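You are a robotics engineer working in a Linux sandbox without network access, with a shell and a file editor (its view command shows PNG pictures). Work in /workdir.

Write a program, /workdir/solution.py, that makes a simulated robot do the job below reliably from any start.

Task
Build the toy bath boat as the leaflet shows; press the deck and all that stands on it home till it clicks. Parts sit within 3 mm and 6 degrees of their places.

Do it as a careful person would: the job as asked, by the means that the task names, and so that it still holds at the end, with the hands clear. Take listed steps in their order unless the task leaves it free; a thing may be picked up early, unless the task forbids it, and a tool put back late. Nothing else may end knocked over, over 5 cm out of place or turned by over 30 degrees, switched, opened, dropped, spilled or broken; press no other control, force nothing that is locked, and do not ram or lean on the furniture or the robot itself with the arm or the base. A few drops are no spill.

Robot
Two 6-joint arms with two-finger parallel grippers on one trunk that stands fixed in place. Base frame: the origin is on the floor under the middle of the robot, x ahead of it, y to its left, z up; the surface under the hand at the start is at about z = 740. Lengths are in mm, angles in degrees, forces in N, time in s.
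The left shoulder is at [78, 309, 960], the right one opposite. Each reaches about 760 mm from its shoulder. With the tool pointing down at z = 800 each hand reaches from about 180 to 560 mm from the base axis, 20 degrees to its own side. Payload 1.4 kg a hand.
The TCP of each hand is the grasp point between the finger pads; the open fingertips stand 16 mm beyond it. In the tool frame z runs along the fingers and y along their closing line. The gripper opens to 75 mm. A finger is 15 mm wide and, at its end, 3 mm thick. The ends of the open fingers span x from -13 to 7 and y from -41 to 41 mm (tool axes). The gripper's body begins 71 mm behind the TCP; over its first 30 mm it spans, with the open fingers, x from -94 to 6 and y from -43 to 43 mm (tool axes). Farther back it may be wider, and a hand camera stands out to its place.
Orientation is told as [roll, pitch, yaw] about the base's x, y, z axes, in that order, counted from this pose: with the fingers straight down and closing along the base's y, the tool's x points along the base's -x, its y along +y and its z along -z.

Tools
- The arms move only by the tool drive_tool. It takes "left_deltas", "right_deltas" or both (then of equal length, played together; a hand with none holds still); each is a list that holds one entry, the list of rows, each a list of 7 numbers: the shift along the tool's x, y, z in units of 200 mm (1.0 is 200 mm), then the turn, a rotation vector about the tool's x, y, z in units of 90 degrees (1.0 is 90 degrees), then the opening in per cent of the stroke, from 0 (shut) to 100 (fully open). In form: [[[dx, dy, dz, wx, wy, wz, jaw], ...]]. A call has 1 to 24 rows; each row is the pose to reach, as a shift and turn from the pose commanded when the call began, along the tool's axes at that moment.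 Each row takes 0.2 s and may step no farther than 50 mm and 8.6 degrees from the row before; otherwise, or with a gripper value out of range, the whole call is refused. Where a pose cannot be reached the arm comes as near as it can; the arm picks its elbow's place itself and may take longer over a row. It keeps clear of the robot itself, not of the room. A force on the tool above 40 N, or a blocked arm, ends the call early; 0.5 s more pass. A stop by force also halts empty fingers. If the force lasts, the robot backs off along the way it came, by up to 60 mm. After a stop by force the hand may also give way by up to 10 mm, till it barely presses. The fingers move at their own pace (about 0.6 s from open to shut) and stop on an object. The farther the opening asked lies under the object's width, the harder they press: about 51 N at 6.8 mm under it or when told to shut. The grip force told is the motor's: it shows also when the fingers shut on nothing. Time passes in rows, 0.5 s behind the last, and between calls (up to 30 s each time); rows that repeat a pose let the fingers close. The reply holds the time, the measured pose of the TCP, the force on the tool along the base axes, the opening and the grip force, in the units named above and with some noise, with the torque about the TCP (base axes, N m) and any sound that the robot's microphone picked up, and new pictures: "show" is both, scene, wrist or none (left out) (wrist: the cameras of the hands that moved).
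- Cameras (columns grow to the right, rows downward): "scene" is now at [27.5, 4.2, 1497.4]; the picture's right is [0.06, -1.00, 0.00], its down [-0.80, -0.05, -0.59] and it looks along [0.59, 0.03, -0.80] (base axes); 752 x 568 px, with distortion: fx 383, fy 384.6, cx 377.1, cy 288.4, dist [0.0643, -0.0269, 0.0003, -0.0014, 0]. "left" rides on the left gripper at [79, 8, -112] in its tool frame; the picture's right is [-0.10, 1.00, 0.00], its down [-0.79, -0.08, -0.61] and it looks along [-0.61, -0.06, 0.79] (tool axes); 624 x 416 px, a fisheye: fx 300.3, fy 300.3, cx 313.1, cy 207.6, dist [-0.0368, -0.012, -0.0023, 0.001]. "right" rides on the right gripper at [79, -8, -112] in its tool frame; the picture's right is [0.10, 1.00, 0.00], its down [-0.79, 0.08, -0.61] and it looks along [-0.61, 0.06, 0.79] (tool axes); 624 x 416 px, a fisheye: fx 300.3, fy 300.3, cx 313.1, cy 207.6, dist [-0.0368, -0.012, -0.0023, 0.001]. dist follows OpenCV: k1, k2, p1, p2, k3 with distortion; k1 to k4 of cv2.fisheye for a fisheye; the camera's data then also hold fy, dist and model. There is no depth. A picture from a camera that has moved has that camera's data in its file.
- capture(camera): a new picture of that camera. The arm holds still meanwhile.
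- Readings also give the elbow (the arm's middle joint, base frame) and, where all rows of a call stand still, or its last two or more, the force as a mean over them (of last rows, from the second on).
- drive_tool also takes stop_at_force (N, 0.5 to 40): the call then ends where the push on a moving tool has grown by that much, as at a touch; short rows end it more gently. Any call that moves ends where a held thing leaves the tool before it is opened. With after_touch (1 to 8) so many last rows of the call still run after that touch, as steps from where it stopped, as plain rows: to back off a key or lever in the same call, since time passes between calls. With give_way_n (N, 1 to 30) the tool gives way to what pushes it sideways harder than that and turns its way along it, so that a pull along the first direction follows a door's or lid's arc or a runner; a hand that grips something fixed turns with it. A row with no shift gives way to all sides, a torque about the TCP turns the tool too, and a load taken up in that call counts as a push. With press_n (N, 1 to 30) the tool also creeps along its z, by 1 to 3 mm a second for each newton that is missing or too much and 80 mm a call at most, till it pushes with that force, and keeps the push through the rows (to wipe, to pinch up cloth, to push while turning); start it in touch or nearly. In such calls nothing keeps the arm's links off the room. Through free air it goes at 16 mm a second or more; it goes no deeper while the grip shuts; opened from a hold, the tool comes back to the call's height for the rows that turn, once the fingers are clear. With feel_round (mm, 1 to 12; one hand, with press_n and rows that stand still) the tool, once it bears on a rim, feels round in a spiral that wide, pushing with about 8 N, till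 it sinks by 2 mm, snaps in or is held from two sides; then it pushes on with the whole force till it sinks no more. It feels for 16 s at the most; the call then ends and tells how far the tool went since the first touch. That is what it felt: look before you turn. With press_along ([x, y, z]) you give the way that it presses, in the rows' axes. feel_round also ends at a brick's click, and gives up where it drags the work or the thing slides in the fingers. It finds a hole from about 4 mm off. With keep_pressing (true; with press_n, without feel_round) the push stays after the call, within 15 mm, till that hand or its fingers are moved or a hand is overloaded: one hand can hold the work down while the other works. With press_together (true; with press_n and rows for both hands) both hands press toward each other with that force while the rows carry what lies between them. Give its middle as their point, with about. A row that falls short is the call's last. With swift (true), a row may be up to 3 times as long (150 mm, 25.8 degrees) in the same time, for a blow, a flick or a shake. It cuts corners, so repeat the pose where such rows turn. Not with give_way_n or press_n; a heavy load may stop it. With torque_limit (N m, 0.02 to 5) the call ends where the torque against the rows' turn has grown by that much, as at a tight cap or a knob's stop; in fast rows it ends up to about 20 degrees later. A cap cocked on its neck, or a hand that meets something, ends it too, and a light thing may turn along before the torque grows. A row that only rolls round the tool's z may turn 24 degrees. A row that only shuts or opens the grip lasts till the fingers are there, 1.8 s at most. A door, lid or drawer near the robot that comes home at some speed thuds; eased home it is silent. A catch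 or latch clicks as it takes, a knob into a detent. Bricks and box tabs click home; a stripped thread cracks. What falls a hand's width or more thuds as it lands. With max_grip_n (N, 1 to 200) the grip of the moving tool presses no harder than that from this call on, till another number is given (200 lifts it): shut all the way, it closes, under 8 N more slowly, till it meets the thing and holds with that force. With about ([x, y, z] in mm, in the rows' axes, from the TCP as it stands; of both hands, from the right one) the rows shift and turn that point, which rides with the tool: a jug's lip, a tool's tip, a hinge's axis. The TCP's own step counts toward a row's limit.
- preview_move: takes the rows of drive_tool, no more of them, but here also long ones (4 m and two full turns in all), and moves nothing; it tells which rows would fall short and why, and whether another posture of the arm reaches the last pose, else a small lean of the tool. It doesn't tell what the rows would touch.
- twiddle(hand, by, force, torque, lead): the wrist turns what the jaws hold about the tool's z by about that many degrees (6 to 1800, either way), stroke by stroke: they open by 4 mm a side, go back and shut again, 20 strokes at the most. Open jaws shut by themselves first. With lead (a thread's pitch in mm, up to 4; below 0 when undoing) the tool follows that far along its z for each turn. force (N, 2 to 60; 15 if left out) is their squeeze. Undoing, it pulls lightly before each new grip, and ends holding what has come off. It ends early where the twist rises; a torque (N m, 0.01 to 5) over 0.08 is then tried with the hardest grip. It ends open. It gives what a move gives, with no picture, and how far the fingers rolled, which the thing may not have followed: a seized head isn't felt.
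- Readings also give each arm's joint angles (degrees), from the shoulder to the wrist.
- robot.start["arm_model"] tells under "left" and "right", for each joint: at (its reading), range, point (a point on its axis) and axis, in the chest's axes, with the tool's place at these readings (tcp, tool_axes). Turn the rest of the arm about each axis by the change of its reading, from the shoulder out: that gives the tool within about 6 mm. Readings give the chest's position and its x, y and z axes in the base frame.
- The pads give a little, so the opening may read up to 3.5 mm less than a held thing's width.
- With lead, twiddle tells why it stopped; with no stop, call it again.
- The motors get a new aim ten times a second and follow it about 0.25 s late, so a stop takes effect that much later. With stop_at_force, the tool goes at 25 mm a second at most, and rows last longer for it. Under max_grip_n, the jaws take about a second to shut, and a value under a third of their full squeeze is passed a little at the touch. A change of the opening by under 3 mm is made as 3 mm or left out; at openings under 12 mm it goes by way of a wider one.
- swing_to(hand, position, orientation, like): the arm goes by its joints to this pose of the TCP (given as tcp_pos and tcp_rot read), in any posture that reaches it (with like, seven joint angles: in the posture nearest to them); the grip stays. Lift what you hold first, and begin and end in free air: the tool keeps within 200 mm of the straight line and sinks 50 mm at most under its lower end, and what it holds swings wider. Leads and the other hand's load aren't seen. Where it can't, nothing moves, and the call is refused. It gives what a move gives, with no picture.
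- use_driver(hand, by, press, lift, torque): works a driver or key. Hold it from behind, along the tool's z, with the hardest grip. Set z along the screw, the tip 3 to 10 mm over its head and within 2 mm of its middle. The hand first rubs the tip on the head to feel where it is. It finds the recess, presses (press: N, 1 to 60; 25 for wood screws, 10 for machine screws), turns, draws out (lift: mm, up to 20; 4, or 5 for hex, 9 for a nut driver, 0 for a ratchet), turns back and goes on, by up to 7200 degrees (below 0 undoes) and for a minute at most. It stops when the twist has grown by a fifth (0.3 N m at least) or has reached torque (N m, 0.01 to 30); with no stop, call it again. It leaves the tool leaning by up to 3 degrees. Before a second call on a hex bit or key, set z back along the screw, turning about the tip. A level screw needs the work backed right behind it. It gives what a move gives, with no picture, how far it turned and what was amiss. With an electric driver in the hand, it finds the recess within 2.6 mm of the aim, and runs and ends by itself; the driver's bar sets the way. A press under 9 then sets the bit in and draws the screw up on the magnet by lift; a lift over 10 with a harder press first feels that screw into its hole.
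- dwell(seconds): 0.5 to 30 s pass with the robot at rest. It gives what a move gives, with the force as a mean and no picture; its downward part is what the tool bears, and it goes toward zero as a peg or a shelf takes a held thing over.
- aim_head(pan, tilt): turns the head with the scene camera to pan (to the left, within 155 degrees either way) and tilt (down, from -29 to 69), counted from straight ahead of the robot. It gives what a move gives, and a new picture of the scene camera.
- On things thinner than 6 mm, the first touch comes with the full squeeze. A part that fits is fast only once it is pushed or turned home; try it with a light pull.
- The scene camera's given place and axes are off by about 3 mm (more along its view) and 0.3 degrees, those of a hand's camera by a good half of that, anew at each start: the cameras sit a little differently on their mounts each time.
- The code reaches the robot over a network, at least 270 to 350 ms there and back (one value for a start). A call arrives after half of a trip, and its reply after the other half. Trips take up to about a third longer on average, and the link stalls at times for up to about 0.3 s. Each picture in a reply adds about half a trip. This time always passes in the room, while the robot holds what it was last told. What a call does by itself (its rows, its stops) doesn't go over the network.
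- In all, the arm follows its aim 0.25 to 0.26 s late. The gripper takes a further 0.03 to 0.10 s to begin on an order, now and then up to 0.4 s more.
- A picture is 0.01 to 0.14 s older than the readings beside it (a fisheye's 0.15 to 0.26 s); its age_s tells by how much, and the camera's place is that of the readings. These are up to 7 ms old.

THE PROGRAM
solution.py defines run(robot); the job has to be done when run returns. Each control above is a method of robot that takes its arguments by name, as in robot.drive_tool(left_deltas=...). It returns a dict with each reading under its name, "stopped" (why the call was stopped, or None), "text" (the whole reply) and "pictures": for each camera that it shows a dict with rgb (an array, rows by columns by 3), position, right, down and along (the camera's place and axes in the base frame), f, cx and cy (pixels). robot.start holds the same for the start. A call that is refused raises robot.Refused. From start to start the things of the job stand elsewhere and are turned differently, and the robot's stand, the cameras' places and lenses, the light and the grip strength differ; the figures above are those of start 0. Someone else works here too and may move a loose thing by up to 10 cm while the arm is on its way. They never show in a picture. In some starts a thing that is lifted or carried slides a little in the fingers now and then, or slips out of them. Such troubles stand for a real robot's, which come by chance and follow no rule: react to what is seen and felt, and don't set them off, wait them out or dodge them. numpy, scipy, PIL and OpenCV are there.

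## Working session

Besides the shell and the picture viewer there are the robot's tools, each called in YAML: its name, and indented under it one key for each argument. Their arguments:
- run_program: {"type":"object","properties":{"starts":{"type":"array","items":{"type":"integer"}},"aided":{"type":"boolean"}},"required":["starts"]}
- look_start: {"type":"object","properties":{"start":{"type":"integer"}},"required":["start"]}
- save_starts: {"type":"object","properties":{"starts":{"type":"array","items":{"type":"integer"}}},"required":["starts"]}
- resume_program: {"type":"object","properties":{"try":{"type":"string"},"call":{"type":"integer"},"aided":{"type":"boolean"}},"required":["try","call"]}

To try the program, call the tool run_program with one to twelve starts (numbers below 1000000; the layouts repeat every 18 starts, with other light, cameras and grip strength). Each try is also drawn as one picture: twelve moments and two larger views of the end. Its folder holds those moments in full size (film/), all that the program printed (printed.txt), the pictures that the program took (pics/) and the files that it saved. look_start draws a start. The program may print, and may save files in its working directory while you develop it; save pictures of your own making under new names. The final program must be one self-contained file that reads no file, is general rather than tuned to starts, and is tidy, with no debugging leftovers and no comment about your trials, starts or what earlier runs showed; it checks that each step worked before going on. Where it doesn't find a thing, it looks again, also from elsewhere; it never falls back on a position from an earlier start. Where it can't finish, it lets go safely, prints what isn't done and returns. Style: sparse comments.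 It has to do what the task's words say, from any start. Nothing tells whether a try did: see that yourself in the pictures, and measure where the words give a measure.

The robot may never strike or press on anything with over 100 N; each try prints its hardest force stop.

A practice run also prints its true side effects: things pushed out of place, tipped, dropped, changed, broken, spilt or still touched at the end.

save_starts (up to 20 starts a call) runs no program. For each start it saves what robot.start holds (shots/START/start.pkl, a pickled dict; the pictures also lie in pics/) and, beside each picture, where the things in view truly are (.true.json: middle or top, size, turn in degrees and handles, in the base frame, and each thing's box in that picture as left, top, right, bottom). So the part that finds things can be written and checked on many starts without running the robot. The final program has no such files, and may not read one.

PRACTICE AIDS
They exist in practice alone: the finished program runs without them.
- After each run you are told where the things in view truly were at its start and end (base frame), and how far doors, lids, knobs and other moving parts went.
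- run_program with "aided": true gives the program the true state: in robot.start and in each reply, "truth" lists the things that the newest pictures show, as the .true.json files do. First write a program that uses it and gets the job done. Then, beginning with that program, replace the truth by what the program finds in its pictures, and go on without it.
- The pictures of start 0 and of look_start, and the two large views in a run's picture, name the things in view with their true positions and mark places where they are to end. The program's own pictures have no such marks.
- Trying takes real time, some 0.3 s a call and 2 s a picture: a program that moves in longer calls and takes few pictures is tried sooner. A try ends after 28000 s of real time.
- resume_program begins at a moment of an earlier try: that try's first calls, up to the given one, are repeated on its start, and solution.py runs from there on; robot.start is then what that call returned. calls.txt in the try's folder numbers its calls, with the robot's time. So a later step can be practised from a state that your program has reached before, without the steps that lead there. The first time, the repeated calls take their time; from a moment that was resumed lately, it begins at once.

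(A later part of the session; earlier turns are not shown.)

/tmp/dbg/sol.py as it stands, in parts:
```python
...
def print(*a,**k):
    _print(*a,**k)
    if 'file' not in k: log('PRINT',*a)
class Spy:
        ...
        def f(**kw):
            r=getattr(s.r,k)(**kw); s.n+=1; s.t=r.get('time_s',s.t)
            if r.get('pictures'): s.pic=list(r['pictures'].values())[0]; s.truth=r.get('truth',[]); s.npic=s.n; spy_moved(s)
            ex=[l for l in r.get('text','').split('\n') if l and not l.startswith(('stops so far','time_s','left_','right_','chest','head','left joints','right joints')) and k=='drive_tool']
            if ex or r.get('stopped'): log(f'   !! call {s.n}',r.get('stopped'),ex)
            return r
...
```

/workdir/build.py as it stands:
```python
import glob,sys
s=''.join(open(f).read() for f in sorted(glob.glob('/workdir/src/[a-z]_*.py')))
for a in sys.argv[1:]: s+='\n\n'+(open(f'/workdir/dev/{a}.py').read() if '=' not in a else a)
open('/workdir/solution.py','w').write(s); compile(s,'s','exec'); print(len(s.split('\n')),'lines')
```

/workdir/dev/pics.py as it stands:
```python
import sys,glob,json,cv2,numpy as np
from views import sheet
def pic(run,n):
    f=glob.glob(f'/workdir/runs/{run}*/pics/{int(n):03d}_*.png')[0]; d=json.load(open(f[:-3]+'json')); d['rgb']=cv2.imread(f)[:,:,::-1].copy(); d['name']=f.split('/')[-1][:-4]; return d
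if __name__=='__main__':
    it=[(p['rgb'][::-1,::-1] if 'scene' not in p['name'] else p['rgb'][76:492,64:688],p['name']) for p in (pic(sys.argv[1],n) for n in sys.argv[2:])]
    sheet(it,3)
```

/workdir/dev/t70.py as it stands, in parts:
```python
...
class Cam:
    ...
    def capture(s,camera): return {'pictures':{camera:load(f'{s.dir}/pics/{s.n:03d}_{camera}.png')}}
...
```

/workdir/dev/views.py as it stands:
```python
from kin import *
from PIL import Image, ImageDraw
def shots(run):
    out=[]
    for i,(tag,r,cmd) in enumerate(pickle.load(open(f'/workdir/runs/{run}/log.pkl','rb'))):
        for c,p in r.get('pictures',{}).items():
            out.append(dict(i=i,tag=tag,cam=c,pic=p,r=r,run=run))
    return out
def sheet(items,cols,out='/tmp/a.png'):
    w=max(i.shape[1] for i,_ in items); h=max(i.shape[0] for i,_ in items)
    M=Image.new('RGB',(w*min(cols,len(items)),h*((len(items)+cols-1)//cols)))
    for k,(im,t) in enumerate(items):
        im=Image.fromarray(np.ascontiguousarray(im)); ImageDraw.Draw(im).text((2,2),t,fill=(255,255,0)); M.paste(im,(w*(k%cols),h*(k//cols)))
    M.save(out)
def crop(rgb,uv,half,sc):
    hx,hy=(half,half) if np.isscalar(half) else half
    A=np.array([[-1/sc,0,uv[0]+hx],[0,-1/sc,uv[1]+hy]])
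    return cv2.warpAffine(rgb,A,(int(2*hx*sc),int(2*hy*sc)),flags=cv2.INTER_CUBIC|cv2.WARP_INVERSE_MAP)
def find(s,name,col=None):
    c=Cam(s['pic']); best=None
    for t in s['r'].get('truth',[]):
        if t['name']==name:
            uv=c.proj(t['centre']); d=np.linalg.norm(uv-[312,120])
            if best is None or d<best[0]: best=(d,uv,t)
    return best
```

```bash
cd /workdir; cat src/g_rig.py; cat dev/tap.py; cat dev/spy.py
```

```text
# ---------------------------------------------------------------- moving and looking

LEAD = np.r_[9.0, 9.0, 12.0, np.radians([1.5, 1.5, 1.5])]
HOVER = 35.0


class Setback(Exception):
    """Something did not go as planned; the job takes stock and tries again."""


class Rig:
    def __init__(self, robot):
        self.robot, self.belief = robot, Belief()
        self.arms = [Arm(name, self.belief) for name in HANDS]
        self.head = Frame(np.eye(4), Frame(np.eye(4)), self.belief, self.belief.grow(spread(2, 2, 3.5, 0.3, 0.3, 0.3)))
        self.parts = [Part(kind, self.belief) for kind in ["hull"] + [step.kind for step in STEPS.values()] + ["board"]]
        self.hull, self.board = self.parts[0], self.parts[-1]
        self.snaps, self.pops, self.leaning = 0, 0, False
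        self.note(robot.start)
        for arm in self.arms:
            arm.aim = arm.reading
            arm.mount.base = inv(arm.aim) @ camera_pose(robot.start["pictures"][arm.name])

    @property
    def known(self):
        return [part for part in self.parts if all(p.state != "lost" for p in self.parts if p.frame in part.frame.chain())]

    def carried(self, part):
        """A part and all that is fitted on it."""
        return [other for other in self.parts if part.frame in other.frame.chain()]

    def belied(self, part, least=SEEN):
        """Whether the last picture should have shown a part, with what is fitted on it, and did not."""
        return sum((other.support - least) * other.edges for other in self.carried(part) if other.support is not None) < 0

    def note(self, reply):
        for arm in self.arms:
            arm.read(reading_pose(reply, arm.name))
            arm.width, arm.force = reply[arm.name + "_grip_width"], np.array(reply[arm.name + "_ft_force"])
            arm.angles = list(reply[arm.name + "_joint angles"])
        heard = "".join(line for line in reply.get("text", "").splitlines() if line.startswith("heard"))
        self.snaps, self.pops = self.snaps + heard.count("snap") + heard.count("click"), self.pops + heard.count("pop")
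        self.leaning = "leant on" in reply.get("text", "")

    def drive(self, arm, aims, mm=40.0, degrees=7.0):
        """Plays commanded poses, in steps of at most that size, and slowly enough for the joints' offsets to keep up."""
        path, offsets = [arm.aim], [arm.offsets(arm.nearest(T)) for T in [arm.aim] + aims]
        for aim, change in zip(aims, np.abs(np.diff(offsets, axis=0)).max(1)):
            path += between(path[-1], aim, mm, degrees, change / 0.65)
        for first in range(1, len(path), 24):
            steps, lead = [inv(arm.aim) @ T for T in path[first:first + 24]], gap(arm.aim, arm.reading)
            rows = [np.r_[T[:3, 3] / 200, np.degrees(rotvec(T[:3, :3])) / 90, arm.jaw / OPEN * 100].tolist() for T in steps]
            reply = self.robot.drive_tool(**{arm.name + "_deltas": [rows]}, max_grip_n=arm.squeeze, show="none")
            self.note(reply)
            arm.aim, arm.parked = path[first:first + 24][-1], False
            if reply["stopped"] or "out of reach" in reply["text"]:
                arm.aim, arm.adrift = arm.reading if reply["stopped"] else nudge(arm.reading, lead), True
                raise Setback(f"the {arm.name} arm stopped: {reply['stopped'] or 'out of reach'}")

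    def set_jaws(self, arm, width, squeeze=None):
        arm.jaw, arm.squeeze = min(width, OPEN), squeeze or arm.squeeze
        for _ in range(4):
            before = arm.width
            with contextlib.suppress(Setback):
                self.drive(arm, [arm.aim] * 3)
                if abs(arm.width - before) < 0.4 or abs(arm.width - arm.jaw) < 1.5:
                    break

    def regain(self, arm):
        """After a stop only an absolute move tells again which pose is commanded."""
        if arm.adrift:
            turned = Rotation.from_matrix(arm.aim[:3, :3] @ TOOL_DOWN).as_euler("xyz", degrees=True)
            with contextlib.suppress(self.robot.Refused):
                reply = self.robot.swing_to(hand=arm.name, position=arm.aim[:3, 3].tolist(), orientation=turned.tolist(), like=arm.angles)
                self.note(reply)
                arm.adrift = bool(reply["stopped"])

    def glide(self, arm, T, mm=15.0):
        """A short straight move to a true pose."""
        self.drive(arm, [arm.as_read(step) for step in between(arm.hand.T, T, mm, 5)], mm + 10)

    def lift(self, arm, height=HOVER):
        self.glide(arm, shifted(arm.hand.T, UP * height), 8)
        self.regain(arm)

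    def settle(self, arm, T, tolerance=0.7, span=25.0, height=1.5, tries=8):
        """Corrects for the joints' friction until the tool, and what lies within span of it, is at T."""
        target = arm.as_read(T)
        for k in range(tries + 1):
            error = gap(target, arm.reading)
            miss = max(np.linalg.norm(error[:2]), abs(error[2]) * tolerance / height, np.linalg.norm(error[3:]) * span)
            if miss < tolerance * (1 + 0.08 * k) or k == tries or self.leaning:
                return miss
            lead = gap(arm.aim, target)
            lead = np.clip(lead + 0.6 * error, -LEAD, LEAD) if k or (np.abs(lead) < LEAD).all() else np.zeros(6)
            self.drive(arm, [arm.forward(arm.nearest(nudge(target, lead)))])

    def lower(self, arm, T):
        """Goes straight down toward T until it is there or something holds the tool up."""
        target, stalls = arm.as_read(T), 0
        for _ in range(120):
            error, height = gap(target, arm.reading), arm.reading[2, 3]
            if -error[2] < 0.3 or height - arm.aim[2, 3] > (9 if stalls >= 2 else 17) or self.leaning:
                return
            step = np.r_[0.5 * error[:2], -min(2.0, 1.2 - error[2]), 0.3 * error[3:]]
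            self.drive(arm, [arm.forward(arm.nearest(nudge(arm.aim, step)))])
            stalls = stalls + 1 if height - arm.reading[2, 3] < 0.25 * -step[2] else 0

    def press(self, arm, force):
        self.drive(arm, [arm.pushing(arm.reading, -UP * force)] * 2, 6, 2)

    def room(self, arm, T, limit, width=None, load=None, without=()):
        """The gap, up to the limit, between the arm with its hand at T and its load (shape, pose in the hand) and the parts."""
        movers = [(arm.shape(width), T)] + ([(load[0], T @ load[1])] if load else [])
        limit, forearm = min(limit, platform_gap(T) - 8), arm.forearm(T)
        for part in self.known:
            if part.state != "held" and part not in without:
                there = part.T
                limit = part.shape.distance(apply(inv(there), forearm), limit + LINK_RADIUS) - LINK_RADIUS
                for shape, place in movers:
                    limit = clearance(shape, place, part.shape, there, limit)
        return limit

    def raised(self, arm, T, height, load):
        points = arm.shape().extremes if load is None else np.r_[arm.shape().extremes, apply(load[1], load[0].extremes)]
        for _ in range(2):
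            T = arm.forward(arm.nearest(shifted(T, UP * max(0.0, TABLE + height - apply(T, points)[:, 2].min()))))
        return T

    def travel(self, arm, goal):
        """With the other arm aside, goes up, across by the joints and down, as low as the parts allow."""
        for other in self.arms:
            if other is not arm:
                self.park(other)
        self._travel(arm, goal)

    def _travel(self, arm, goal):
        load = (arm.load.shape, arm.load.frame.T) if arm.load else None
        routes, blind = [], len(self.known) < len(self.parts)
        for height in (45, 80, 125, 175, 210)[2 * blind:]:
            qa, qb = (arm.nearest(self.raised(arm, T, height, load)) for T in (arm.hand.T, goal))
            n = int(np.ceil(np.abs((qb - qa) * [1.6, 1.4, 1, 1, 1, 1]).max() / 6 + 1e-6))
            over = [self.raised(arm, arm.forward(qa + (qb - qa) * k / n), height, load) for k in range(n + 1)]
            up, down = between(arm.hand.T, over[0], 25, 5), between(over[-1], goal, 25, 5)
            room = min(min(self.room(arm, T, 18, load=load) for T in over), min(self.room(arm, T, 2, load=load) for T in up + down) + 16)
            routes.append((room, up + over[1:] + down))
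            if room >= 17.9:
                break
        self.drive(arm, [arm.as_read(T) for T in max(routes, key=lambda route: route[0])[1]], 48, 7.4)

    def park(self, arm):
        if not arm.parked:
            self._travel(arm, pose((200, 520 * arm.side, 985), rot("z", 58 * arm.side) @ TOOL_DOWN))
            self.regain(arm)
            arm.parked = True

    def view(self, arm=None):
        """A new picture from an arm's camera, or from the head's."""
        camera = arm.name if arm else "scene"
        picture = self.robot.capture(camera=camera)["pictures"][camera]
        if arm:
            arm.read(camera_pose(picture) @ inv(arm.mount.base))
        else:
            self.head.parent.base = camera_pose(picture)
        return View(picture, arm.mount if arm else self.head, [Body(a.shape(camera=a is not arm), a.hand) for a in self.arms])

    def calibrate_mount(self, arm):
        """Finds the camera's place on the hand from the outline of the open fingers."""
        view = self.view(arm)
        view.blockers = []
        fingers = Body(gripper(round(arm.width, 1), arm.side, body=False, camera=False), arm.hand)
        _, self.belief.P = self.belief.fit([(view, fingers)], reaches=(10, 6, 4, 2, 2))

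    def match(self, view, parts=None):
        """Fits parts to a picture; each one's support then tells whether it was where expected (None: not in sight)."""
        belief, bodies, close = self.belief, self.known, view.lens.fisheye
        prior, eye = belief.x.copy(), view.frame.world()[:3, 3]
        for part in parts or bodies:
            part.support = None
        outlines = [Outline(view, part, bodies) for part in parts or bodies if not close or np.linalg.norm(part.middle - eye) < 600]
        outlines = [outline for outline in outlines if outline.trust.sum() >= 5]
        shifts = []
        for outline in outlines:
            reach = min(3 * belief.doubt(view, outline.body) + 3, 70)
            shift, score = outline.search(reach, 2.0 if reach > 12 else 1.0)
            if score > (0.4 if outline.trust.mean() > 0.7 else 0.2):
                shifts.append((outline, shift))
        if shifts:
            belief.slide(shifts, prior)
        seen = [outline.body for outline in outlines]
        for reaches in ((5, 3) if close else (2.5, 2), (2,)):
            if seen:
                outlines, P = belief.fit([(view, part) for part in seen], bodies, reaches, prior)
                for outline in outlines:
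                    outline.body.support, outline.body.edges = outline.support(), outline.trust.sum()
                seen = [part for part in seen if part.support > SEEN]
        if seen:
            belief.P = P
        else:
            belief.x = prior

    def allow_slide(self, view, part):
        """Lets a held part lie elsewhere in the fingers if the picture is then clearly better explained."""
        belief, before, supports = self.belief, part.frame.T, []
        A = lever(before[:3, 3] - part.grasp.pad)
        x, P, slide = belief.x, belief.P, A @ spread(1.5, 0.1, 3, 0.3, 5, 0.3) @ A.T
        for share in (0, 1):
            belief.x, belief.P = x.copy(), P.copy()
            part.frame.loosen(share * slide)
            self.match(view, [part])
            supports.append(part.support or 0.0)
        belief.x, belief.P = x, P
        if supports[1] > supports[0] + 0.12:
            part.frame.loosen(slide)

    def follow_wheels(self, view, axle):
        """The axle spins freely in its notches; takes the turn of its paddles that suits the picture."""
        def support(T):
            axle.frame.base = T
            return Outline(view, axle, self.known).match(2).support()

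        axle.frame.base = max([axle.frame.base @ pose(R=rot("y", a)) for a in range(-20, 25, 5)], key=support)
        axle.frame.loosen(spread(0.1, 0.5, 0, 0, 3, 0))
        self.match(view, [axle])

    def look(self, arm):
        """Takes in a picture of a hand's camera; if nothing in it is where expected, another one, trusting the arm less."""
        for again in (True, False):
            view = self.view(arm)
            if arm.load:
                self.allow_slide(view, arm.load)
            x, P = self.belief.x.copy(), self.belief.P.copy()
            self.match(view)
            supports = [part.support for part in self.known if part.support is not None and part.state != "held"]
            if not again or max(supports, default=1) > 0.5:
                break
            self.belief.x, self.belief.P = x, P
            self.belief.fade(arm.rest, 1.0, spread(5, 5, 5, 1.2, 1.2, 1.2))
        for part in self.known:
            if part.kind == "axle" and part.state == "fitted" and part.support is not None and part.support < 0.6:
                self.follow_wheels(view, part)
            elif part.state == "loose":
                part.frame.loosen(on_table(0.15, 0.15))
        return view
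np.set_printoptions(precision=1,suppress=True)
class Tap:
    def __init__(s,r):
        s.r=r; s.Refused=r.Refused; s.start=dict(r.start); s.start['text']=''
        s.start['pictures']={h:r.capture(camera=h)['pictures'][h] for h in HANDS}
    def __getattr__(s,k):
        def f(**kw):
            r=getattr(s.r,k)(**kw); h=[l for l in r['text'].splitlines() if l.startswith('heard')]
            if h or r.get('stopped'): print('  ',k,r['time_s'],r['right_tcp_pos'],r['right_ft_force'],r['right_grip_width'],r['stopped'],h)
            return r
        return f
def tell(robot,tag):
    print(tag,[(x['name'].split()[-1],[int(v) for v in x['centre']],int(x['yaw']),x['tilt']) for x in robot.capture(camera='scene')['truth']+robot.capture(camera='right')['truth'] if any(k in x['name'] for k in('hull','beacon','roof','wheelh','cabin','deck'))][-6:])
# development harness
import pickle,os,time
np.set_printoptions(precision=1,suppress=True,linewidth=190)
NAMES={'red boat hull':'hull','beige boat deck':'deck','white cabin':'cabin','blue wheelhouse':'wheelhouse','red roof':'roof','black bollard':'bollard','yellow smokestack':'stack','white mast':'mast','blue pennant':'pennant','orange life ring':'ring','green beacon':'beacon','steel ballast block':'ballast','green paddle axle':'axle'}
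LOG=None
def log(*a):
    global LOG
    if LOG is None: LOG=open('log.txt','w')
    print(*a,file=LOG,flush=True)
_print=print
def print(*a,**k):
    _print(*a,**k)
    if 'file' not in k: log('PRINT',*a)
class Spy:
    def __init__(s,robot): s.r=robot; s.start=robot.start; s.Refused=robot.Refused; s.n=0; s.truth=[]; s.pic=None; s.t=0; s.npic=0
    def __getattr__(s,k):
        def f(**kw):
            r=getattr(s.r,k)(**kw); s.n+=1; s.t=r.get('time_s',s.t)
            if r.get('pictures'): s.pic=list(r['pictures'].values())[0]; s.truth=r.get('truth',[]); s.npic=s.n; spy_moved(s)
            ex=[l for l in r.get('text','').split('\n') if l and not l.startswith(('stops so far','time_s','left_','right_','chest','head','left joints','right joints')) and k=='drive_tool']
            if ex or r.get('stopped'): log(f'   !! call {s.n}',r.get('stopped'),ex)
            return r
        return f
SEENAT={}; TOUCHED=set()
def spy_moved(s):
    for k in {NAMES.get(t['name'],t['name']) for t in s.truth}:
        C=[np.array(t['centre'],float) for t in s.truth if NAMES.get(t['name'],t['name'])==k]; L=SEENAT.setdefault(k,[]); n=2 if k in('bollard','ring','stack') else 1
        new=[c for c in C if all(np.linalg.norm(c-p)>8 for p in L)]
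        for c in new:
            if len(L)>=n and k not in TOUCHED: log(f'MOVED {k} call {s.n} to {c} from {min(L,key=lambda p:np.linalg.norm(c-p))}')
        if len(C)==n: L[:]=C
        else:
            L[:]=[next((c for c in C if np.linalg.norm(c-p)<=8),p) for p in L]+new
def spy_overlay(view,rgb,outlines,sc=2):
    im=cv2.resize(rgb,None,fx=sc,fy=sc,interpolation=cv2.INTER_CUBIC)
    for o in outlines:
        for p,w,er,tr in zip((view.project(o.place())+.5)*sc-.5,o.weight,o.errors(),o.trust):
            cv2.circle(im,tuple(np.round(p*16).astype(int)),13,(0,255,0) if w>0.3*tr and abs(er)<0.8 else (255,255,0) if w>0.3*tr else (255,0,255),-1,cv2.LINE_AA,4)
    return im[::-1,::-1] if view.lens.fisheye else im
def spy_wrap(cls,name,after=None,before=None):
    f=getattr(cls,name)
    def g(self,*a,**k):
        if before: before(self,*a,**k)
        r=f(self,*a,**k)
        if after: after(self,r,*a,**k)
        return r
    setattr(cls,name,g)
def spy_true(s,p):
    t=[t for t in s.truth if NAMES.get(t['name'])==p.kind]
    if not t: return ''
    t=min(t,key=lambda t:np.linalg.norm(t['centre']-p.middle)); return f" true-est {t['centre']-p.middle} tilt {t['tilt']} yaw {t['yaw']}/{heading(p.T[:3,0]):.0f}"
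def spy_match(rig,r,view,parts=None):
    s=rig.robot
    if parts and parts[0].state in('held','fitted'): return
    os.makedirs('ov',exist_ok=True); known=rig.known
    cv2.imwrite(f'ov/{s.npic:04d}.jpg',spy_overlay(view,s.pic['rgb'],[Outline(view,p,known).match(2) for p in known if p.support is not None])[:,:,::-1],[1,85])
    if parts: log(f'  found {s.npic}',parts[0].kind,parts[0].middle,f'up {parts[0].T[2,:3]} support',parts[0].support and round(parts[0].support,2),spy_true(s,parts[0])); return
    txt=''
    for p in known:
        if p.state=='held': txt=f' held {gap(p.frame.T,inv(p.grasp.T))*[1,1,1,57,57,57]} sd{np.sqrt(np.diag(p.frame.cov()))*[1,1,1,57,57,57]}'+spy_true(s,p)
    log(f'  look {s.npic} {"hand" if view.lens.fisheye else "scene"}',' '.join(f'{p.kind[:4]}{"*" if p.state=="held" else ""}={p.support:.1f}' for p in known if p.support is not None and (p.support<.5 or p.state=='held' or p.kind=='hull')),txt)
spy_wrap(Rig,'match',spy_match)
spy_wrap(Rig,'settle',lambda rig,r,*a,**k:log(f'  settle {rig.robot.n} miss {r:.1f}'))
SPY={}
def spy_state(arm):
    p=arm.load; name=SPY.get('name')
    return f"F{arm.force} lead{gap(arm.aim,arm.reading)[:3]} "+(f"at{gap(inv(SPY['job'].seat(name))@p.T@inv(SPY['alike']),np.eye(4))*[1,1,1,57,57,57]}" if name and p else '')
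spy_wrap(Rig,'lower',lambda rig,r,arm,T:log(f'  lower {rig.robot.n} left {arm.hand.T[2,3]-T[2,3]:.1f}',spy_state(arm)))
spy_wrap(Rig,'press',lambda rig,r,arm,f:log(f'  press {rig.robot.n} {f}',spy_state(arm)))
def spy_pick(job,part,move):
    SPY['name']=None; T=part.T@move.grasp.T; TOUCHED.clear(); TOUCHED.update([part.kind]+(['bollard','ring','stack'] if 0 else []))
    log(f'PICK {part.kind} call {job.rig.robot.n} t={job.rig.robot.t} {move.arm.name} at{part.middle} z-axis{T[:3,2]} q{move.arm.joints(T).round()} hold{move.grasp.hold.middle} pad{move.grasp.pad} open {move.opening} -> {move.goal[:3,3]} up{move.goal[2,:3]} q{move.arm.joints(move.goal@move.grasp.T).round()}')
spy_wrap(Job,'pick',lambda job,r,part,move:log(f'  width {move.arm.width}'),spy_pick)
def spy_drag(job,part,pull):
    risky,cost,arm,T,stroke=pull; log(f'DRAG {risky} {part.kind} call {job.rig.robot.n} {arm.name} at{part.middle} tool{T[:3,3]} z-axis{T[:3,2]} q{arm.joints(T).round()} stroke{stroke}')
spy_wrap(Job,'drag',None,spy_drag)
def spy_fit(job,name,part,move): SPY.update(job=job,name=name,alike=inv(job.seat(name))@move.goal); log('FIT',name)
def spy_fitted(job,r,name,part,move): SPY['name']=None; log(f"DONE {name} support {part.support}",spy_true(job.rig.robot,part),'hull',spy_true(job.rig.robot,job.rig.hull))
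spy_wrap(Job,'fit',spy_fitted,spy_fit)
spy_wrap(Scout,'inspect',None,lambda sc,part:log(f'INSPECT {part.kind} call {sc.rig.robot.n} {part.middle}'))
def truth_pose(t):
    n=NAMES[t['name']]; shape=SHAPES[n]
    R=rot('z',t['yaw']) if t['tilt']==0 else rot('z',t['yaw']+180)@rot('y',-90) if n!='pennant' else rot('z',t['yaw'])@rot('x',90)@rot('z',8.6)
    T=resting(shape,R,np.array(t['centre']))
    if n=='mast': T[2,3]+=10
    return T
_run=run
def run(robot):
    t=time.process_time(); _run(Spy(robot)); log('cpu',time.process_time()-t)
spy_wrap(Finder,'misfits',lambda f,r,rivals:f.view.lens.fisheye and log('  rivals',f.kind,[f'{s.score:.2f}/{m/r.min():.2f}/{apart(f.kind,s.T,rivals[0].T):.0f}' for s,m in zip(rivals,r)]))
def spy_frames(rig): return [rig.head,rig.head.parent]+[f for a in rig.arms for f in (a.hand,a.mount)]+[p.frame for p in rig.parts]
def spy_save(job,name):
    rig=job.rig; F=spy_frames(rig); os.makedirs('state',exist_ok=True); log('STEP',name,'call',rig.robot.n,'t',rig.robot.t)
    d=dict(x=rig.belief.x,P=rig.belief.P,frames=[(f.base,f.gain,F.index(f.parent) if f.parent else None) for f in F],site=job.site,
      parts=[(p.state,p.fallen,p.origin) for p in rig.parts],fitted={k:rig.parts.index(p) for k,p in job.fitted.items()},
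      arms=[{k:getattr(a,k) for k in ('q','reading','aim','width','force','jaw','squeeze','parked','adrift')} for a in rig.arms],name=name)
    pickle.dump(d,open(f'state/{rig.robot.n}.pkl','wb'))
def spy_load(job,f):
    d=pickle.load(open(f,'rb')); rig=job.rig; F=spy_frames(rig); rig.belief.x,rig.belief.P,job.site=d['x'],d['P'],d['site']
    for fr,(b,g,p) in zip(F,d['frames']): fr.base,fr.gain,fr.parent=b,g,None if p is None else F[p]
    for p,s in zip(rig.parts,d['parts']): p.state,p.fallen,p.origin=s
    job.fitted={k:rig.parts[i] for k,i in d['fitted'].items()}
    for a,s in zip(rig.arms,d['arms']): a.__dict__.update(s)
    return d['name']
spy_wrap(Job,'add',None,spy_save)
```

```bash
cd /workdir; cat src/e_parts.py src/i_scout.py
```

```text
# ---------------------------------------------------------------- the parts and their places

X_AXIS, Y_AXIS = np.eye(3)[:2]
DEEP, SHORT = (0.0, 0.0, 5.5), (0.4, 0.0, 10.5)
# Points on the pads that may meet a hold, with what they cost; with the pads' very corners, a finger may graze the table.
CORNERS = ((4.9, 0.0, 14.0), (-4.7, 0.0, 13.4))
PAD_POINTS = {DEEP: 0.0, SHORT: 0.4, (3.2, 0.0, 12.0): 1.2, (-3.5, 0.0, 11.5): 1.2, (0.4, 0.0, 13.0): 2.5, CORNERS[0]: 5.0, CORNERS[1]: 5.0}

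# A hold: its middle, the line the jaws close along (None round the part's z), its width and what it costs.
Hold = collections.namedtuple("Hold", "middle axis width cost")
# A kind of part: how many turns about z look alike (0: all), its pad point for fitting, and its holds, that for fitting first.
Kind = collections.namedtuple("Kind", "symmetry pad holds")
KINDS = {
    "hull": Kind(1, DEEP, [Hold((x, 0, 30), Y_AXIS, 58, abs(x) / 60) for x in (0, -40, 32, -80)] + [Hold((-100.8, 0, 33), X_AXIS, 3, 3)]),
    "ballast": Kind(2, SHORT, [Hold((0, 0, 13.5), Y_AXIS, 22, 0), Hold((0, 0, 11), X_AXIS, 40, 0.3)]),
    "axle": Kind(2, SHORT, [Hold((0, y, 0), X_AXIS, 5, 0) for y in (8, -8, 0)] + [Hold((0, y, 12), Y_AXIS, 14, 2) for y in (38, -38)]),
    "deck": Kind(1, SHORT, [Hold((-12, 0, 18.8), Y_AXIS, 28.4, 0), Hold((-10, 0, 10), Y_AXIS, 58, 0.2), Hold((-17.1, 0, 18.4), X_AXIS, 66.4, 0.8),
                            Hold((-79.5, 0, 28), None, 11.4, 4)]),
    "bollard": Kind(0, DEEP, [Hold((0, 0, 13), None, 15, 0), Hold((0, 0, 4), None, 12.6, 2), Hold((0, 0, 8), UP, 16, 3)]),
    "ring": Kind(0, SHORT, [Hold((0, 0, 6.6), None, 32, 0)]),
    "cabin": Kind(1, DEEP, [Hold((0, 0, 22), Y_AXIS, 40, 0), Hold((24.2, 0, 33.5), X_AXIS, 15.8, 2), Hold((-4.1, 0, 33.5), None, 9.8, 4)]),
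    "stack": Kind(0, DEEP, [Hold((0, 0, 35), None, 18, 0.5), Hold((0, 0, 24), None, 18, 0), Hold((0, 0, 6), None, 18, 1.5)]),
    "wheelhouse": Kind(1, DEEP, [Hold((0, 0, 19), Y_AXIS, 36, 0), Hold((0, 0, 17), X_AXIS, 26, 0), Hold((0, 0, 16), UP, 32, 3)]),
    "roof": Kind(2, SHORT, [Hold((0, 0, 6.6), Y_AXIS, 44, 0), Hold((0, 0, 6.6), X_AXIS, 30, 0), Hold((0, 0, 16), None, 5.6, 3)]),
    "beacon": Kind(0, SHORT, [Hold((0, 0, 8.3), None, 15, 0), Hold((0, 0, 4), None, 15, 2), Hold((0, 0, 9), UP, 18, 4)]),
    "mast": Kind(0, DEEP, [Hold((0, 0, 46), None, 9.4, 0)]),
    "pennant": Kind(1, DEEP, [Hold((0, 0, 14), None, 12, 0), Hold((0, 0, 10.5), UP, 21, 0)]),
    "board": Kind(2, None, []),
}

REVERSIBLE = ("ballast", "axle", "ring")
APT_TO_LIE = ("stack", "wheelhouse", "pennant")
MAST_PEGS = ((-40.5, 0, 9.8), (40.5, 0, 9.8))

# A step of the leaflet: the part, the step it stands on, its place there, the height at which it first meets that, whether it clicks.
Step = collections.namedtuple("Step", "kind on place entry clicks")
STEPS = {
    "ballast": Step("ballast", "hull", (28.2, 0, 3.6), 6.0, False),
    "axle": Step("axle", "hull", (-14.1, 0, 28.9), 13.6, False),
    "deck": Step("deck", "hull", (0, 0, 32.7), 8.0, True),
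    "port bollard": Step("bollard", "deck", (42.2, 16.1, 12.8), 6.6, True),
    "starboard bollard": Step("bollard", "deck", (42.2, -16.1, 12.8), 6.6, True),
    "lower ring": Step("ring", "deck", (-79.5, 0, 12.8), 20.8, False),
    "upper ring": Step("ring", "deck", (-79.5, 0, 21.9), 11.7, False),
    "cabin": Step("cabin", "deck", (-17.1, 0, 12.8), 8.0, True),
    "aft stack": Step("stack", "cabin", (-28.2, 0, 28.1), 8.0, True),
    "fore stack": Step("stack", "cabin", (-4.1, 0, 28.1), 8.0, True),
    "wheelhouse": Step("wheelhouse", "cabin", (24.2, 0, 28.1), 7.7, True),
    "roof": Step("roof", "wheelhouse", (0, 0, 25.9), 6.1, True),
    "beacon": Step("beacon", "roof", (0, 0, 10.8), 8.2, True),
    "mast": Step("mast", "deck", (72.4, 0, 12.8), 10.6, True),
    "pennant": Step("pennant", "mast", (0, 0, 80.4), 9.6, True),
}

# A grasp: the tool's pose in the part's axes, and the hold it uses.
Grasp = collections.namedtuple("Grasp", "T hold pad cost")


def grasp(hold, closing, approach, pad, cost=0.0):
    R = np.c_[np.cross(closing, approach), closing, approach]
    return Grasp(pose(hold.middle - R @ pad, R), hold, pad, cost + hold.cost)


def likenesses(kind):
    n = KINDS[kind].symmetry or 24
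    return [pose(R=rot("z", 360 * k / n)) for k in range(n)]


def apart(kind, A, B):
    """By how many degrees two poses of a part differ in looks."""
    R = A[:3, :3].T @ B[:3, :3]
    if not KINDS[kind].symmetry:
        return angle(R[2], UP)
    return min(np.degrees(np.linalg.norm(rotvec(R @ alike[:3, :3]))) for alike in likenesses(kind))


@functools.lru_cache(maxsize=None)
def fitting_grasps(kind):
    """Grasps from straight above with the jaws across the boat (along it for the axle), in the axes of the part's place."""
    _, pad, holds = KINDS[kind]
    if kind == "axle":
        return [grasp(hold, s * X_AXIS, -UP, pad) for hold, s in zip(holds, (1, -1))]
    turns = (0, 180, 45, -45) if kind in ("ring", "stack") else (0, 180)
    return [grasp(holds[0], rot("z", a) @ -Y_AXIS, -UP, pad, abs(a) % 180 / 150) for a in turns]


@functools.lru_cache(maxsize=None)
def all_grasps(kind):
    grasps = []
    for hold in KINDS[kind].holds:
        lines = [rot("z", a) @ X_AXIS for a in np.arange(0, 360, 7.5)] if hold.axis is None else [hold.axis, -hold.axis]
        for closing in lines:
            for a in np.radians(np.arange(0, 360, 5)):
                approach = turn(closing * a) @ (X_AXIS if closing[2] else -UP)
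                grasps += [grasp(hold, closing, approach, pad, cost) for pad, cost in PAD_POINTS.items()]
    return grasps, np.array([g.T for g in grasps]), np.array([g.cost for g in grasps])


@functools.lru_cache(maxsize=None)
def rests(kind, fallen=False):
    """The ways in which a part can lie on the table, upright first; after a fall it may also be propped on a peg."""
    found, sides = [], [s * axis for axis in (X_AXIS, Y_AXIS) for s in (-1, 1)]
    spins = [rot("y", a) for a in range(0, 360, 45)] if kind == "axle" else [T[:3, :3] for T in likenesses(kind)]
    for down in [-UP] + sides + [UP] + [unit(UP + k * side) for k in (0.3, 1.0) for side in sides] * fallen:
        R = SHAPES[kind].toppled(aligning(down, -UP))
        alike = [spin @ R[2] * s for spin in spins for s in ((1, -1) if kind in REVERSIBLE else (1,))]
        if all(angle(up, other[2]) > (18 if fallen else 25) for up in alike for other in found):
            found.append(R)
    return found


def resting(shape, R, xy):
    """The pose in which a shape so turned lies on the table with its middle over xy."""
    return pose(np.r_[xy[:2] - (R @ shape.middle)[:2], TABLE - (shape.extremes @ R[2]).min()], R)


def on_table(mm, degrees):
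    return spread(mm, mm, 0.1, 0.1, 0.1, degrees)


class Part(Body):
    """A thing of the job; its state is lost, loose, held or fitted."""

    def __init__(self, kind, belief):
        super().__init__(SHAPES[kind], Frame(np.eye(4), None, belief, belief.grow(on_table(1, 1))))
        self.kind, self.state, self.edges, self.alarms = kind, "lost", 0.0, 0
        self.fallen = self.felt = False
        self.tried, self.fumbled = [], []
        self.support = self.grasp = self.origin = None

    @property
    def T(self):
        return self.frame.world()

    @property
    def middle(self):
        return apply(self.T, self.shape.middle)

    @property
    def upright(self):
        return self.T[2, 2] > 0.95 or self.kind == "axle" and abs(self.T[2, 1]) < 0.2

    @property
    def ways(self):
        """The sides that it may lie on; only one, once the jaws have felt which."""
        if self.felt:
            return [self.shape.toppled(self.T[:3, :3])]
        return rests(self.kind, self.fallen)[:None if self.fallen or self.kind in APT_TO_LIE else 1]

    def lay(self, T, mm, degrees):
        A, propped = lever(-T[:3, :3] @ self.shape.middle), -0.99 < T[2, 2] < -0.5
        self.frame.reset(T, A @ (on_table(mm, degrees) + propped * spread(0, 0, 0.7, 4, 4, 0)) @ A.T)
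        self.state = "loose"

    def lose(self):
        """The part has fallen, and may lie anywhere and on any side."""
        self.lay(self.T, 10, 10)
        self.state, self.fallen, self.felt = "lost", True, False


# ---------------------------------------------------------------- keeping track of the parts

SEARCH_ORDER = ("hull", "deck", "board", "mast", "cabin", "axle", "wheelhouse", "roof", "stack", "ring", "pennant", "beacon", "bollard", "ballast")
LEAST_SUPPORT = {"ballast": 0.2, "mast": 0.2, "hull": 0.4, "board": 0.4}
SWEEP = [(x, y, TABLE) for x, ys in ((620, (420, 140, -140, -420)), (370, (-520, -260, 0, 260, 520))) for y in ys]


class Scout:
    def __init__(self, rig, planner):
        self.rig, self.planner, self.mirages = rig, planner, []

    def finder(self, view, part):
        solids = [(apply(inv(part.T) @ other.T, points), paint) for other in self.rig.carried(part) for points, paint in other.shape.solids]
        return Finder(view, self.rig.known, part.kind, Shape(solids) if len(solids) > len(part.shape.solids) else part.shape)

    def sightings(self, finder, part, pixel):
        """The poses that a part may have near a pixel; the mast stands on its board until it is first taken."""
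        board, pegged = self.rig.board, part.kind == "mast" and part.origin is None
        found = finder.identify(pixel, part.ways) if pixel is not None and (part.fallen or not pegged) else []
        if part.kind == "mast" and (part.fallen or pegged) and board.state != "lost":
            found += [finder.on_peg(board.T @ pose(peg)) for peg in MAST_PEGS]
        return found

    def doubts(self, kind, T):
        """How often a closer look has shown no such part here."""
        return sum(sought == kind and np.linalg.norm(T[:3, 3] - mirage) < 30 for sought, mirage in self.mirages)

    def merit(self, kind, sighting):
        """A sighting counts for less where it has been doubted, and at the table's edges."""
        (x, y), (left, right) = sighting.T[:2, 3], self.planner.sides
        inland = x > TABLE_FRONT + 50 and -right < y < left
        return sighting.score / (1 + self.doubts(kind, sighting.T) + (not inland))

    def gather(self, view):
        """Looks in a picture for the parts that are lost."""
        rig = self.rig
        for part in sorted((part for part in rig.parts if part.state == "lost"), key=lambda part: SEARCH_ORDER.index(part.kind)):
            finder = self.finder(view, part)
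            sightings = [finder.decide(self.sightings(finder, part, seed)) for seed in finder.seeds() or [None]]

            merit = functools.partial(self.merit, part.kind)
            best = max((sighting for sighting in sightings if sighting.score and merit(sighting) > FOUND), key=merit, default=None)
            if best:
                part.lay(best.T, 8, 6)
                rig.match(view, [part])

    def overview(self):
        """With the arms aside, checks from above that the parts are where they are thought to be, and looks for those that aren't."""
        rig = self.rig
        for arm in rig.arms:
            rig.park(arm)
        view, loose = rig.view(), [part for part in rig.known if part.state == "loose"]
        x, P = rig.belief.x.copy(), rig.belief.P.copy()
        for part in loose:
            part.frame.loosen(on_table(1.5, 2))
        rig.match(view)
        rig.belief.x, rig.belief.P = x, P
        # A part that falls may knock another one over, and come to lie in its place.
        upset = any(part.fallen and part.state == "lost" for part in rig.parts)
        for part in loose:
            if rig.belied(part, LEAST_SUPPORT.get(part.kind, 0.65 if upset else 0.4)):
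                part.state, part.fallen = "lost", part.fallen or upset
        for part in loose:
            if part.kind == "mast" and rig.board.state == "lost" and part.T[2, 3] > TABLE + 5:
                part.state = "lost"
        self.gather(view)
        return view

    def find(self, kind):
        """The loose parts of a kind; where the head sees none, the hands' cameras search the table."""
        rig = self.rig
        self.overview()
        for spot in SWEEP * 2 + [None]:
            parts = [part for part in rig.known if part.kind == kind and part.state == "loose"]
            if parts:
                return parts
            for arm, T in itertools.islice(self.planner.lookouts(np.array(spot), 110), 1) if spot else ():
                arm.jaw = OPEN
                rig.travel(arm, T)
                self.gather(rig.look(arm))
            if spot == SWEEP[-1]:
                self.mirages.clear()
                for part in rig.parts:
                    part.fallen |= part.state == "lost"
        raise Setback(f"no {kind} is in sight")

    def review(self, view, part):
        """Finds a part afresh in a close picture, near where it is thought to be."""
        before, middle = part.T, part.middle
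        part.state = "lost"
        finder = self.finder(view, part)
        part.state = "loose"
        guesses = [before, pose(middle, rot("z", 180)) @ pose(-middle) @ before]
        return finder.decide([finder.refine(guess, 10) for guess in guesses] + self.sightings(finder, part, view.project(middle)), before)

    def inspect(self, part):
        """Makes sure from close by where a part is and which way round; it takes less where the head keeps seeing it."""
        rig, least = self.rig, FOUND / (1 + 0.4 * self.doubts(part.kind, part.T))
        for arm, T in itertools.islice(self.planner.lookouts(part.middle, part.shape.radius, rig.carried(part) + [rig.board]), 2):
            arm.jaw = OPEN
            rig.travel(arm, T)
            part.state = "lost"
            view = rig.look(arm)
            score, seen = self.review(view, part)
            if score > least:
                if apart(part.kind, seen, part.T) < 4 and np.linalg.norm(apply(seen, part.shape.middle) - part.middle) < 6:
                    part.frame.loosen(on_table(1.5, 2))
                else:
                    part.lay(seen, 8, 6)
                return rig.match(view, [part])
        self.mirages.append((part.kind, part.T[:3, 3]))
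        part.state = "lost"
        raise Setback(f"the {part.kind} is not where it seemed")

    def misses(self, part):
        """Whether the boat is seen without a part that was fitted on it, in the last picture and from two other sides."""
        rig = self.rig
        lookouts = itertools.islice(self.planner.lookouts(part.middle, part.shape.radius, rig.carried(rig.hull)), 2)
        while rig.belied(part) and not rig.belied(rig.hull):
            arm, T = next(lookouts, (None, None))
            if not arm:
                return True
            rig.travel(arm, T)
            rig.look(arm)
        return False
```

```bash
cd /workdir; cat > dev/exp15.py <<'E'
def run(robot):
    s=robot.start
    print({k:s[k] for k in ('time_s','right_tcp_pos','right_tcp_rot','right_ft_force','right_grip_width','right_grip_force')}, s.get('stopped'))
    print([l for l in s.get('text','').splitlines() if not l.startswith(('left_','right_','chest','head'))])
    for c in ('right','scene'):
        r=robot.capture(camera=c)
        print(c,[(x['name'],x['centre'],x['tilt']) for x in r['truth'] if any(k in x['name'] for k in('stack','cabin','hull'))])
    for k in range(2):
        r=robot.drive_tool(right_deltas=[[[0,0,0,0,0,0,35]]*4],show='wrist')
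        print(r['right_tcp_pos'],r['right_ft_force'],r['right_grip_width'],[l for l in r['text'].splitlines() if l.startswith('heard')],[(x['name'],x['centre'],x['tilt']) for x in r['truth'] if any(k in x['name'] for k in('stack','cabin','hull'))])
E
python build.py exp15
```

```text
2218 lines
```

resume_program:
  try: "061_start520"
  call: 931
  aided: true

```text
start 520: the program ran to its end; ended at 1432 s after 4 calls; force stops 1, the hardest at 42 N; side effects: boat cabin is still touched; picture: runs/062_start520/film.png
truly, at the start (base frame, mm): red boat hull middle [325.0, -160.0, 760.0], turned -173.0 degrees; steel ballast block middle [575.0, 248.0, 749.0], turned 6.0 degrees; green paddle axle middle [404.0, 377.0, 765.0], turned 19.0 degrees; orange life ring middle [290.0, 177.0, 744.0], turned -161.0 degrees; orange life ring middle [405.0, 257.0, 744.0], turned 144.0 degrees; beige boat deck middle [483.0, 34.0, 757.0], turned -157.0 degrees; black bollard middle [303.0, 282.0, 748.0], turned 63.0 degrees; black bollard middle [346.0, 186.0, 748.0], turned 95.0 degrees; white cabin middle [303.0, 42.0, 758.0], turned -108.0 degrees; blue wheelhouse middle [631.0, -240.0, 753.0], turned -80.0 degrees; red roof middle [608.0, -103.0, 749.0], turned -98.0 degrees; green beacon middle [500.0, -91.0, 749.0], turned 76.0 degrees; white mast middle [550.0, -190.0, 795.0], turned -90.0 degrees; blue pennant middle [440.0, -296.0, 744.0], turned 56.0 degrees; yellow smokestack middle [211.0, -264.0, 749.0], turned -40.0 degrees; yellow smokestack middle [297.0, -69.0, 749.0], turned -136.0 degrees
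truly, at the end (base frame, mm): red boat hull middle [328.0, -10.0, 760.0], turned 175.0 degrees; green paddle axle middle [342.0, -12.0, 769.0], turned 174.0 degrees; orange life ring middle [406.0, -17.0, 791.0], turned -100.0 degrees; orange life ring middle [406.0, -17.0, 800.0], turned -82.0 degrees; beige boat deck middle [328.0, -10.0, 790.0], turned 175.0 degrees; black bollard middle [288.0, 10.0, 794.0], turned 64.0 degrees; black bollard middle [285.0, -22.0, 794.0], turned 175.0 degrees; white cabin middle [345.0, -11.0, 804.0], turned 175.0 degrees; blue wheelhouse middle [631.0, -240.0, 753.0], turned -80.0 degrees; green beacon middle [500.0, -91.0, 749.0], turned 76.0 degrees; white mast middle [550.0, -190.0, 795.0], turned -90.0 degrees; blue pennant middle [440.0, -296.0, 744.0], turned 56.0 degrees; yellow smokestack middle [210.0, -132.0, 749.0], turned 24.0 degrees; yellow smokestack middle [373.0, -13.0, 834.0], turned -173.0 degrees; peg board middle [550.0, -230.0, 750.0], turned -90.0 degrees
{'time_s': 1427.4, 'right_tcp_pos': [338.5, 5.6, 849.8], 'right_tcp_rot': [0.6, -4.7, -1.3], 'right_ft_force': [0.4, 0.2, 32.2], 'right_grip_width': 16.9, 'right_grip_force': 58.1} None
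['time_s: 1427.4', "right joints allow a turn about the tool's z of: [70.0, -170.0]"]
right [('red boat hull', [329.0, -7.0, 760.0], 0), ('white cabin', [346.0, -8.0, 804.0], 0), ('yellow smokestack', [347.0, -8.0, 842.0], 2), ('yellow smokestack', [374.0, -9.0, 834.0], 0)]
scene [('red boat hull', [329.0, -7.0, 760.0], 0), ('white cabin', [346.0, -8.0, 804.0], 0), ('yellow smokestack', [347.0, -8.0, 842.0], 2), ('yellow smokestack', [374.0, -9.0, 834.0], 0)]
[334.1, -1.2, 831.2] [1.1, -0.7, 1.3] 26.8 [] [('red boat hull', [328.0, -10.0, 760.0], 0), ('white cabin', [345.0, -11.0, 804.0], 0), ('yellow smokestack', [273.0, -103.0, 758.0], 79), ('yellow smokestack', [373.0, -13.0, 834.0], 0)]
[333.6, -0.7, 831.0] [0.7, -1.2, 2.3] 27.0 [] [('red boat hull', [328.0, -10.0, 760.0], 0), ('white cabin', [345.0, -11.0, 804.0], 0), ('yellow smokestack', [210.0, -132.0, 749.0], 90), ('yellow smokestack', [373.0, -13.0, 834.0], 0)]
```

```bash
cd /workdir; python build.py; ls runs/062_start520/pics | tail; cd dev; cat > t89.py <<'E'
from pics import *
import glob
fs=sorted(glob.glob('/workdir/runs/062_start520/pics/*right.png'),key=lambda f:int(f.split('/')[-1].split('_')[0]))
print(fs[-4:])
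it=[]
for p in [pic('061_start520',n) for n in (954,959,964)]+[pic('062_start520',int(fs[-3].split('/')[-1].split('_')[0]))]:
    im=p['rgb'][::-1,::-1][170:350,230:390]; it.append((cv2.resize(im,None,fx=3,fy=3,interpolation=cv2.INTER_CUBIC),p['name']))
sheet(it,4)
E
python t89.py
```

```text
2206 lines
995_right.json
995_right.png
996_scene.json
996_scene.png
997_right.json
997_right.png
998_right.json
998_right.png
['/workdir/runs/062_start520/pics/995_right.png', '/workdir/runs/062_start520/pics/997_right.png', '/workdir/runs/062_start520/pics/998_right.png']
```

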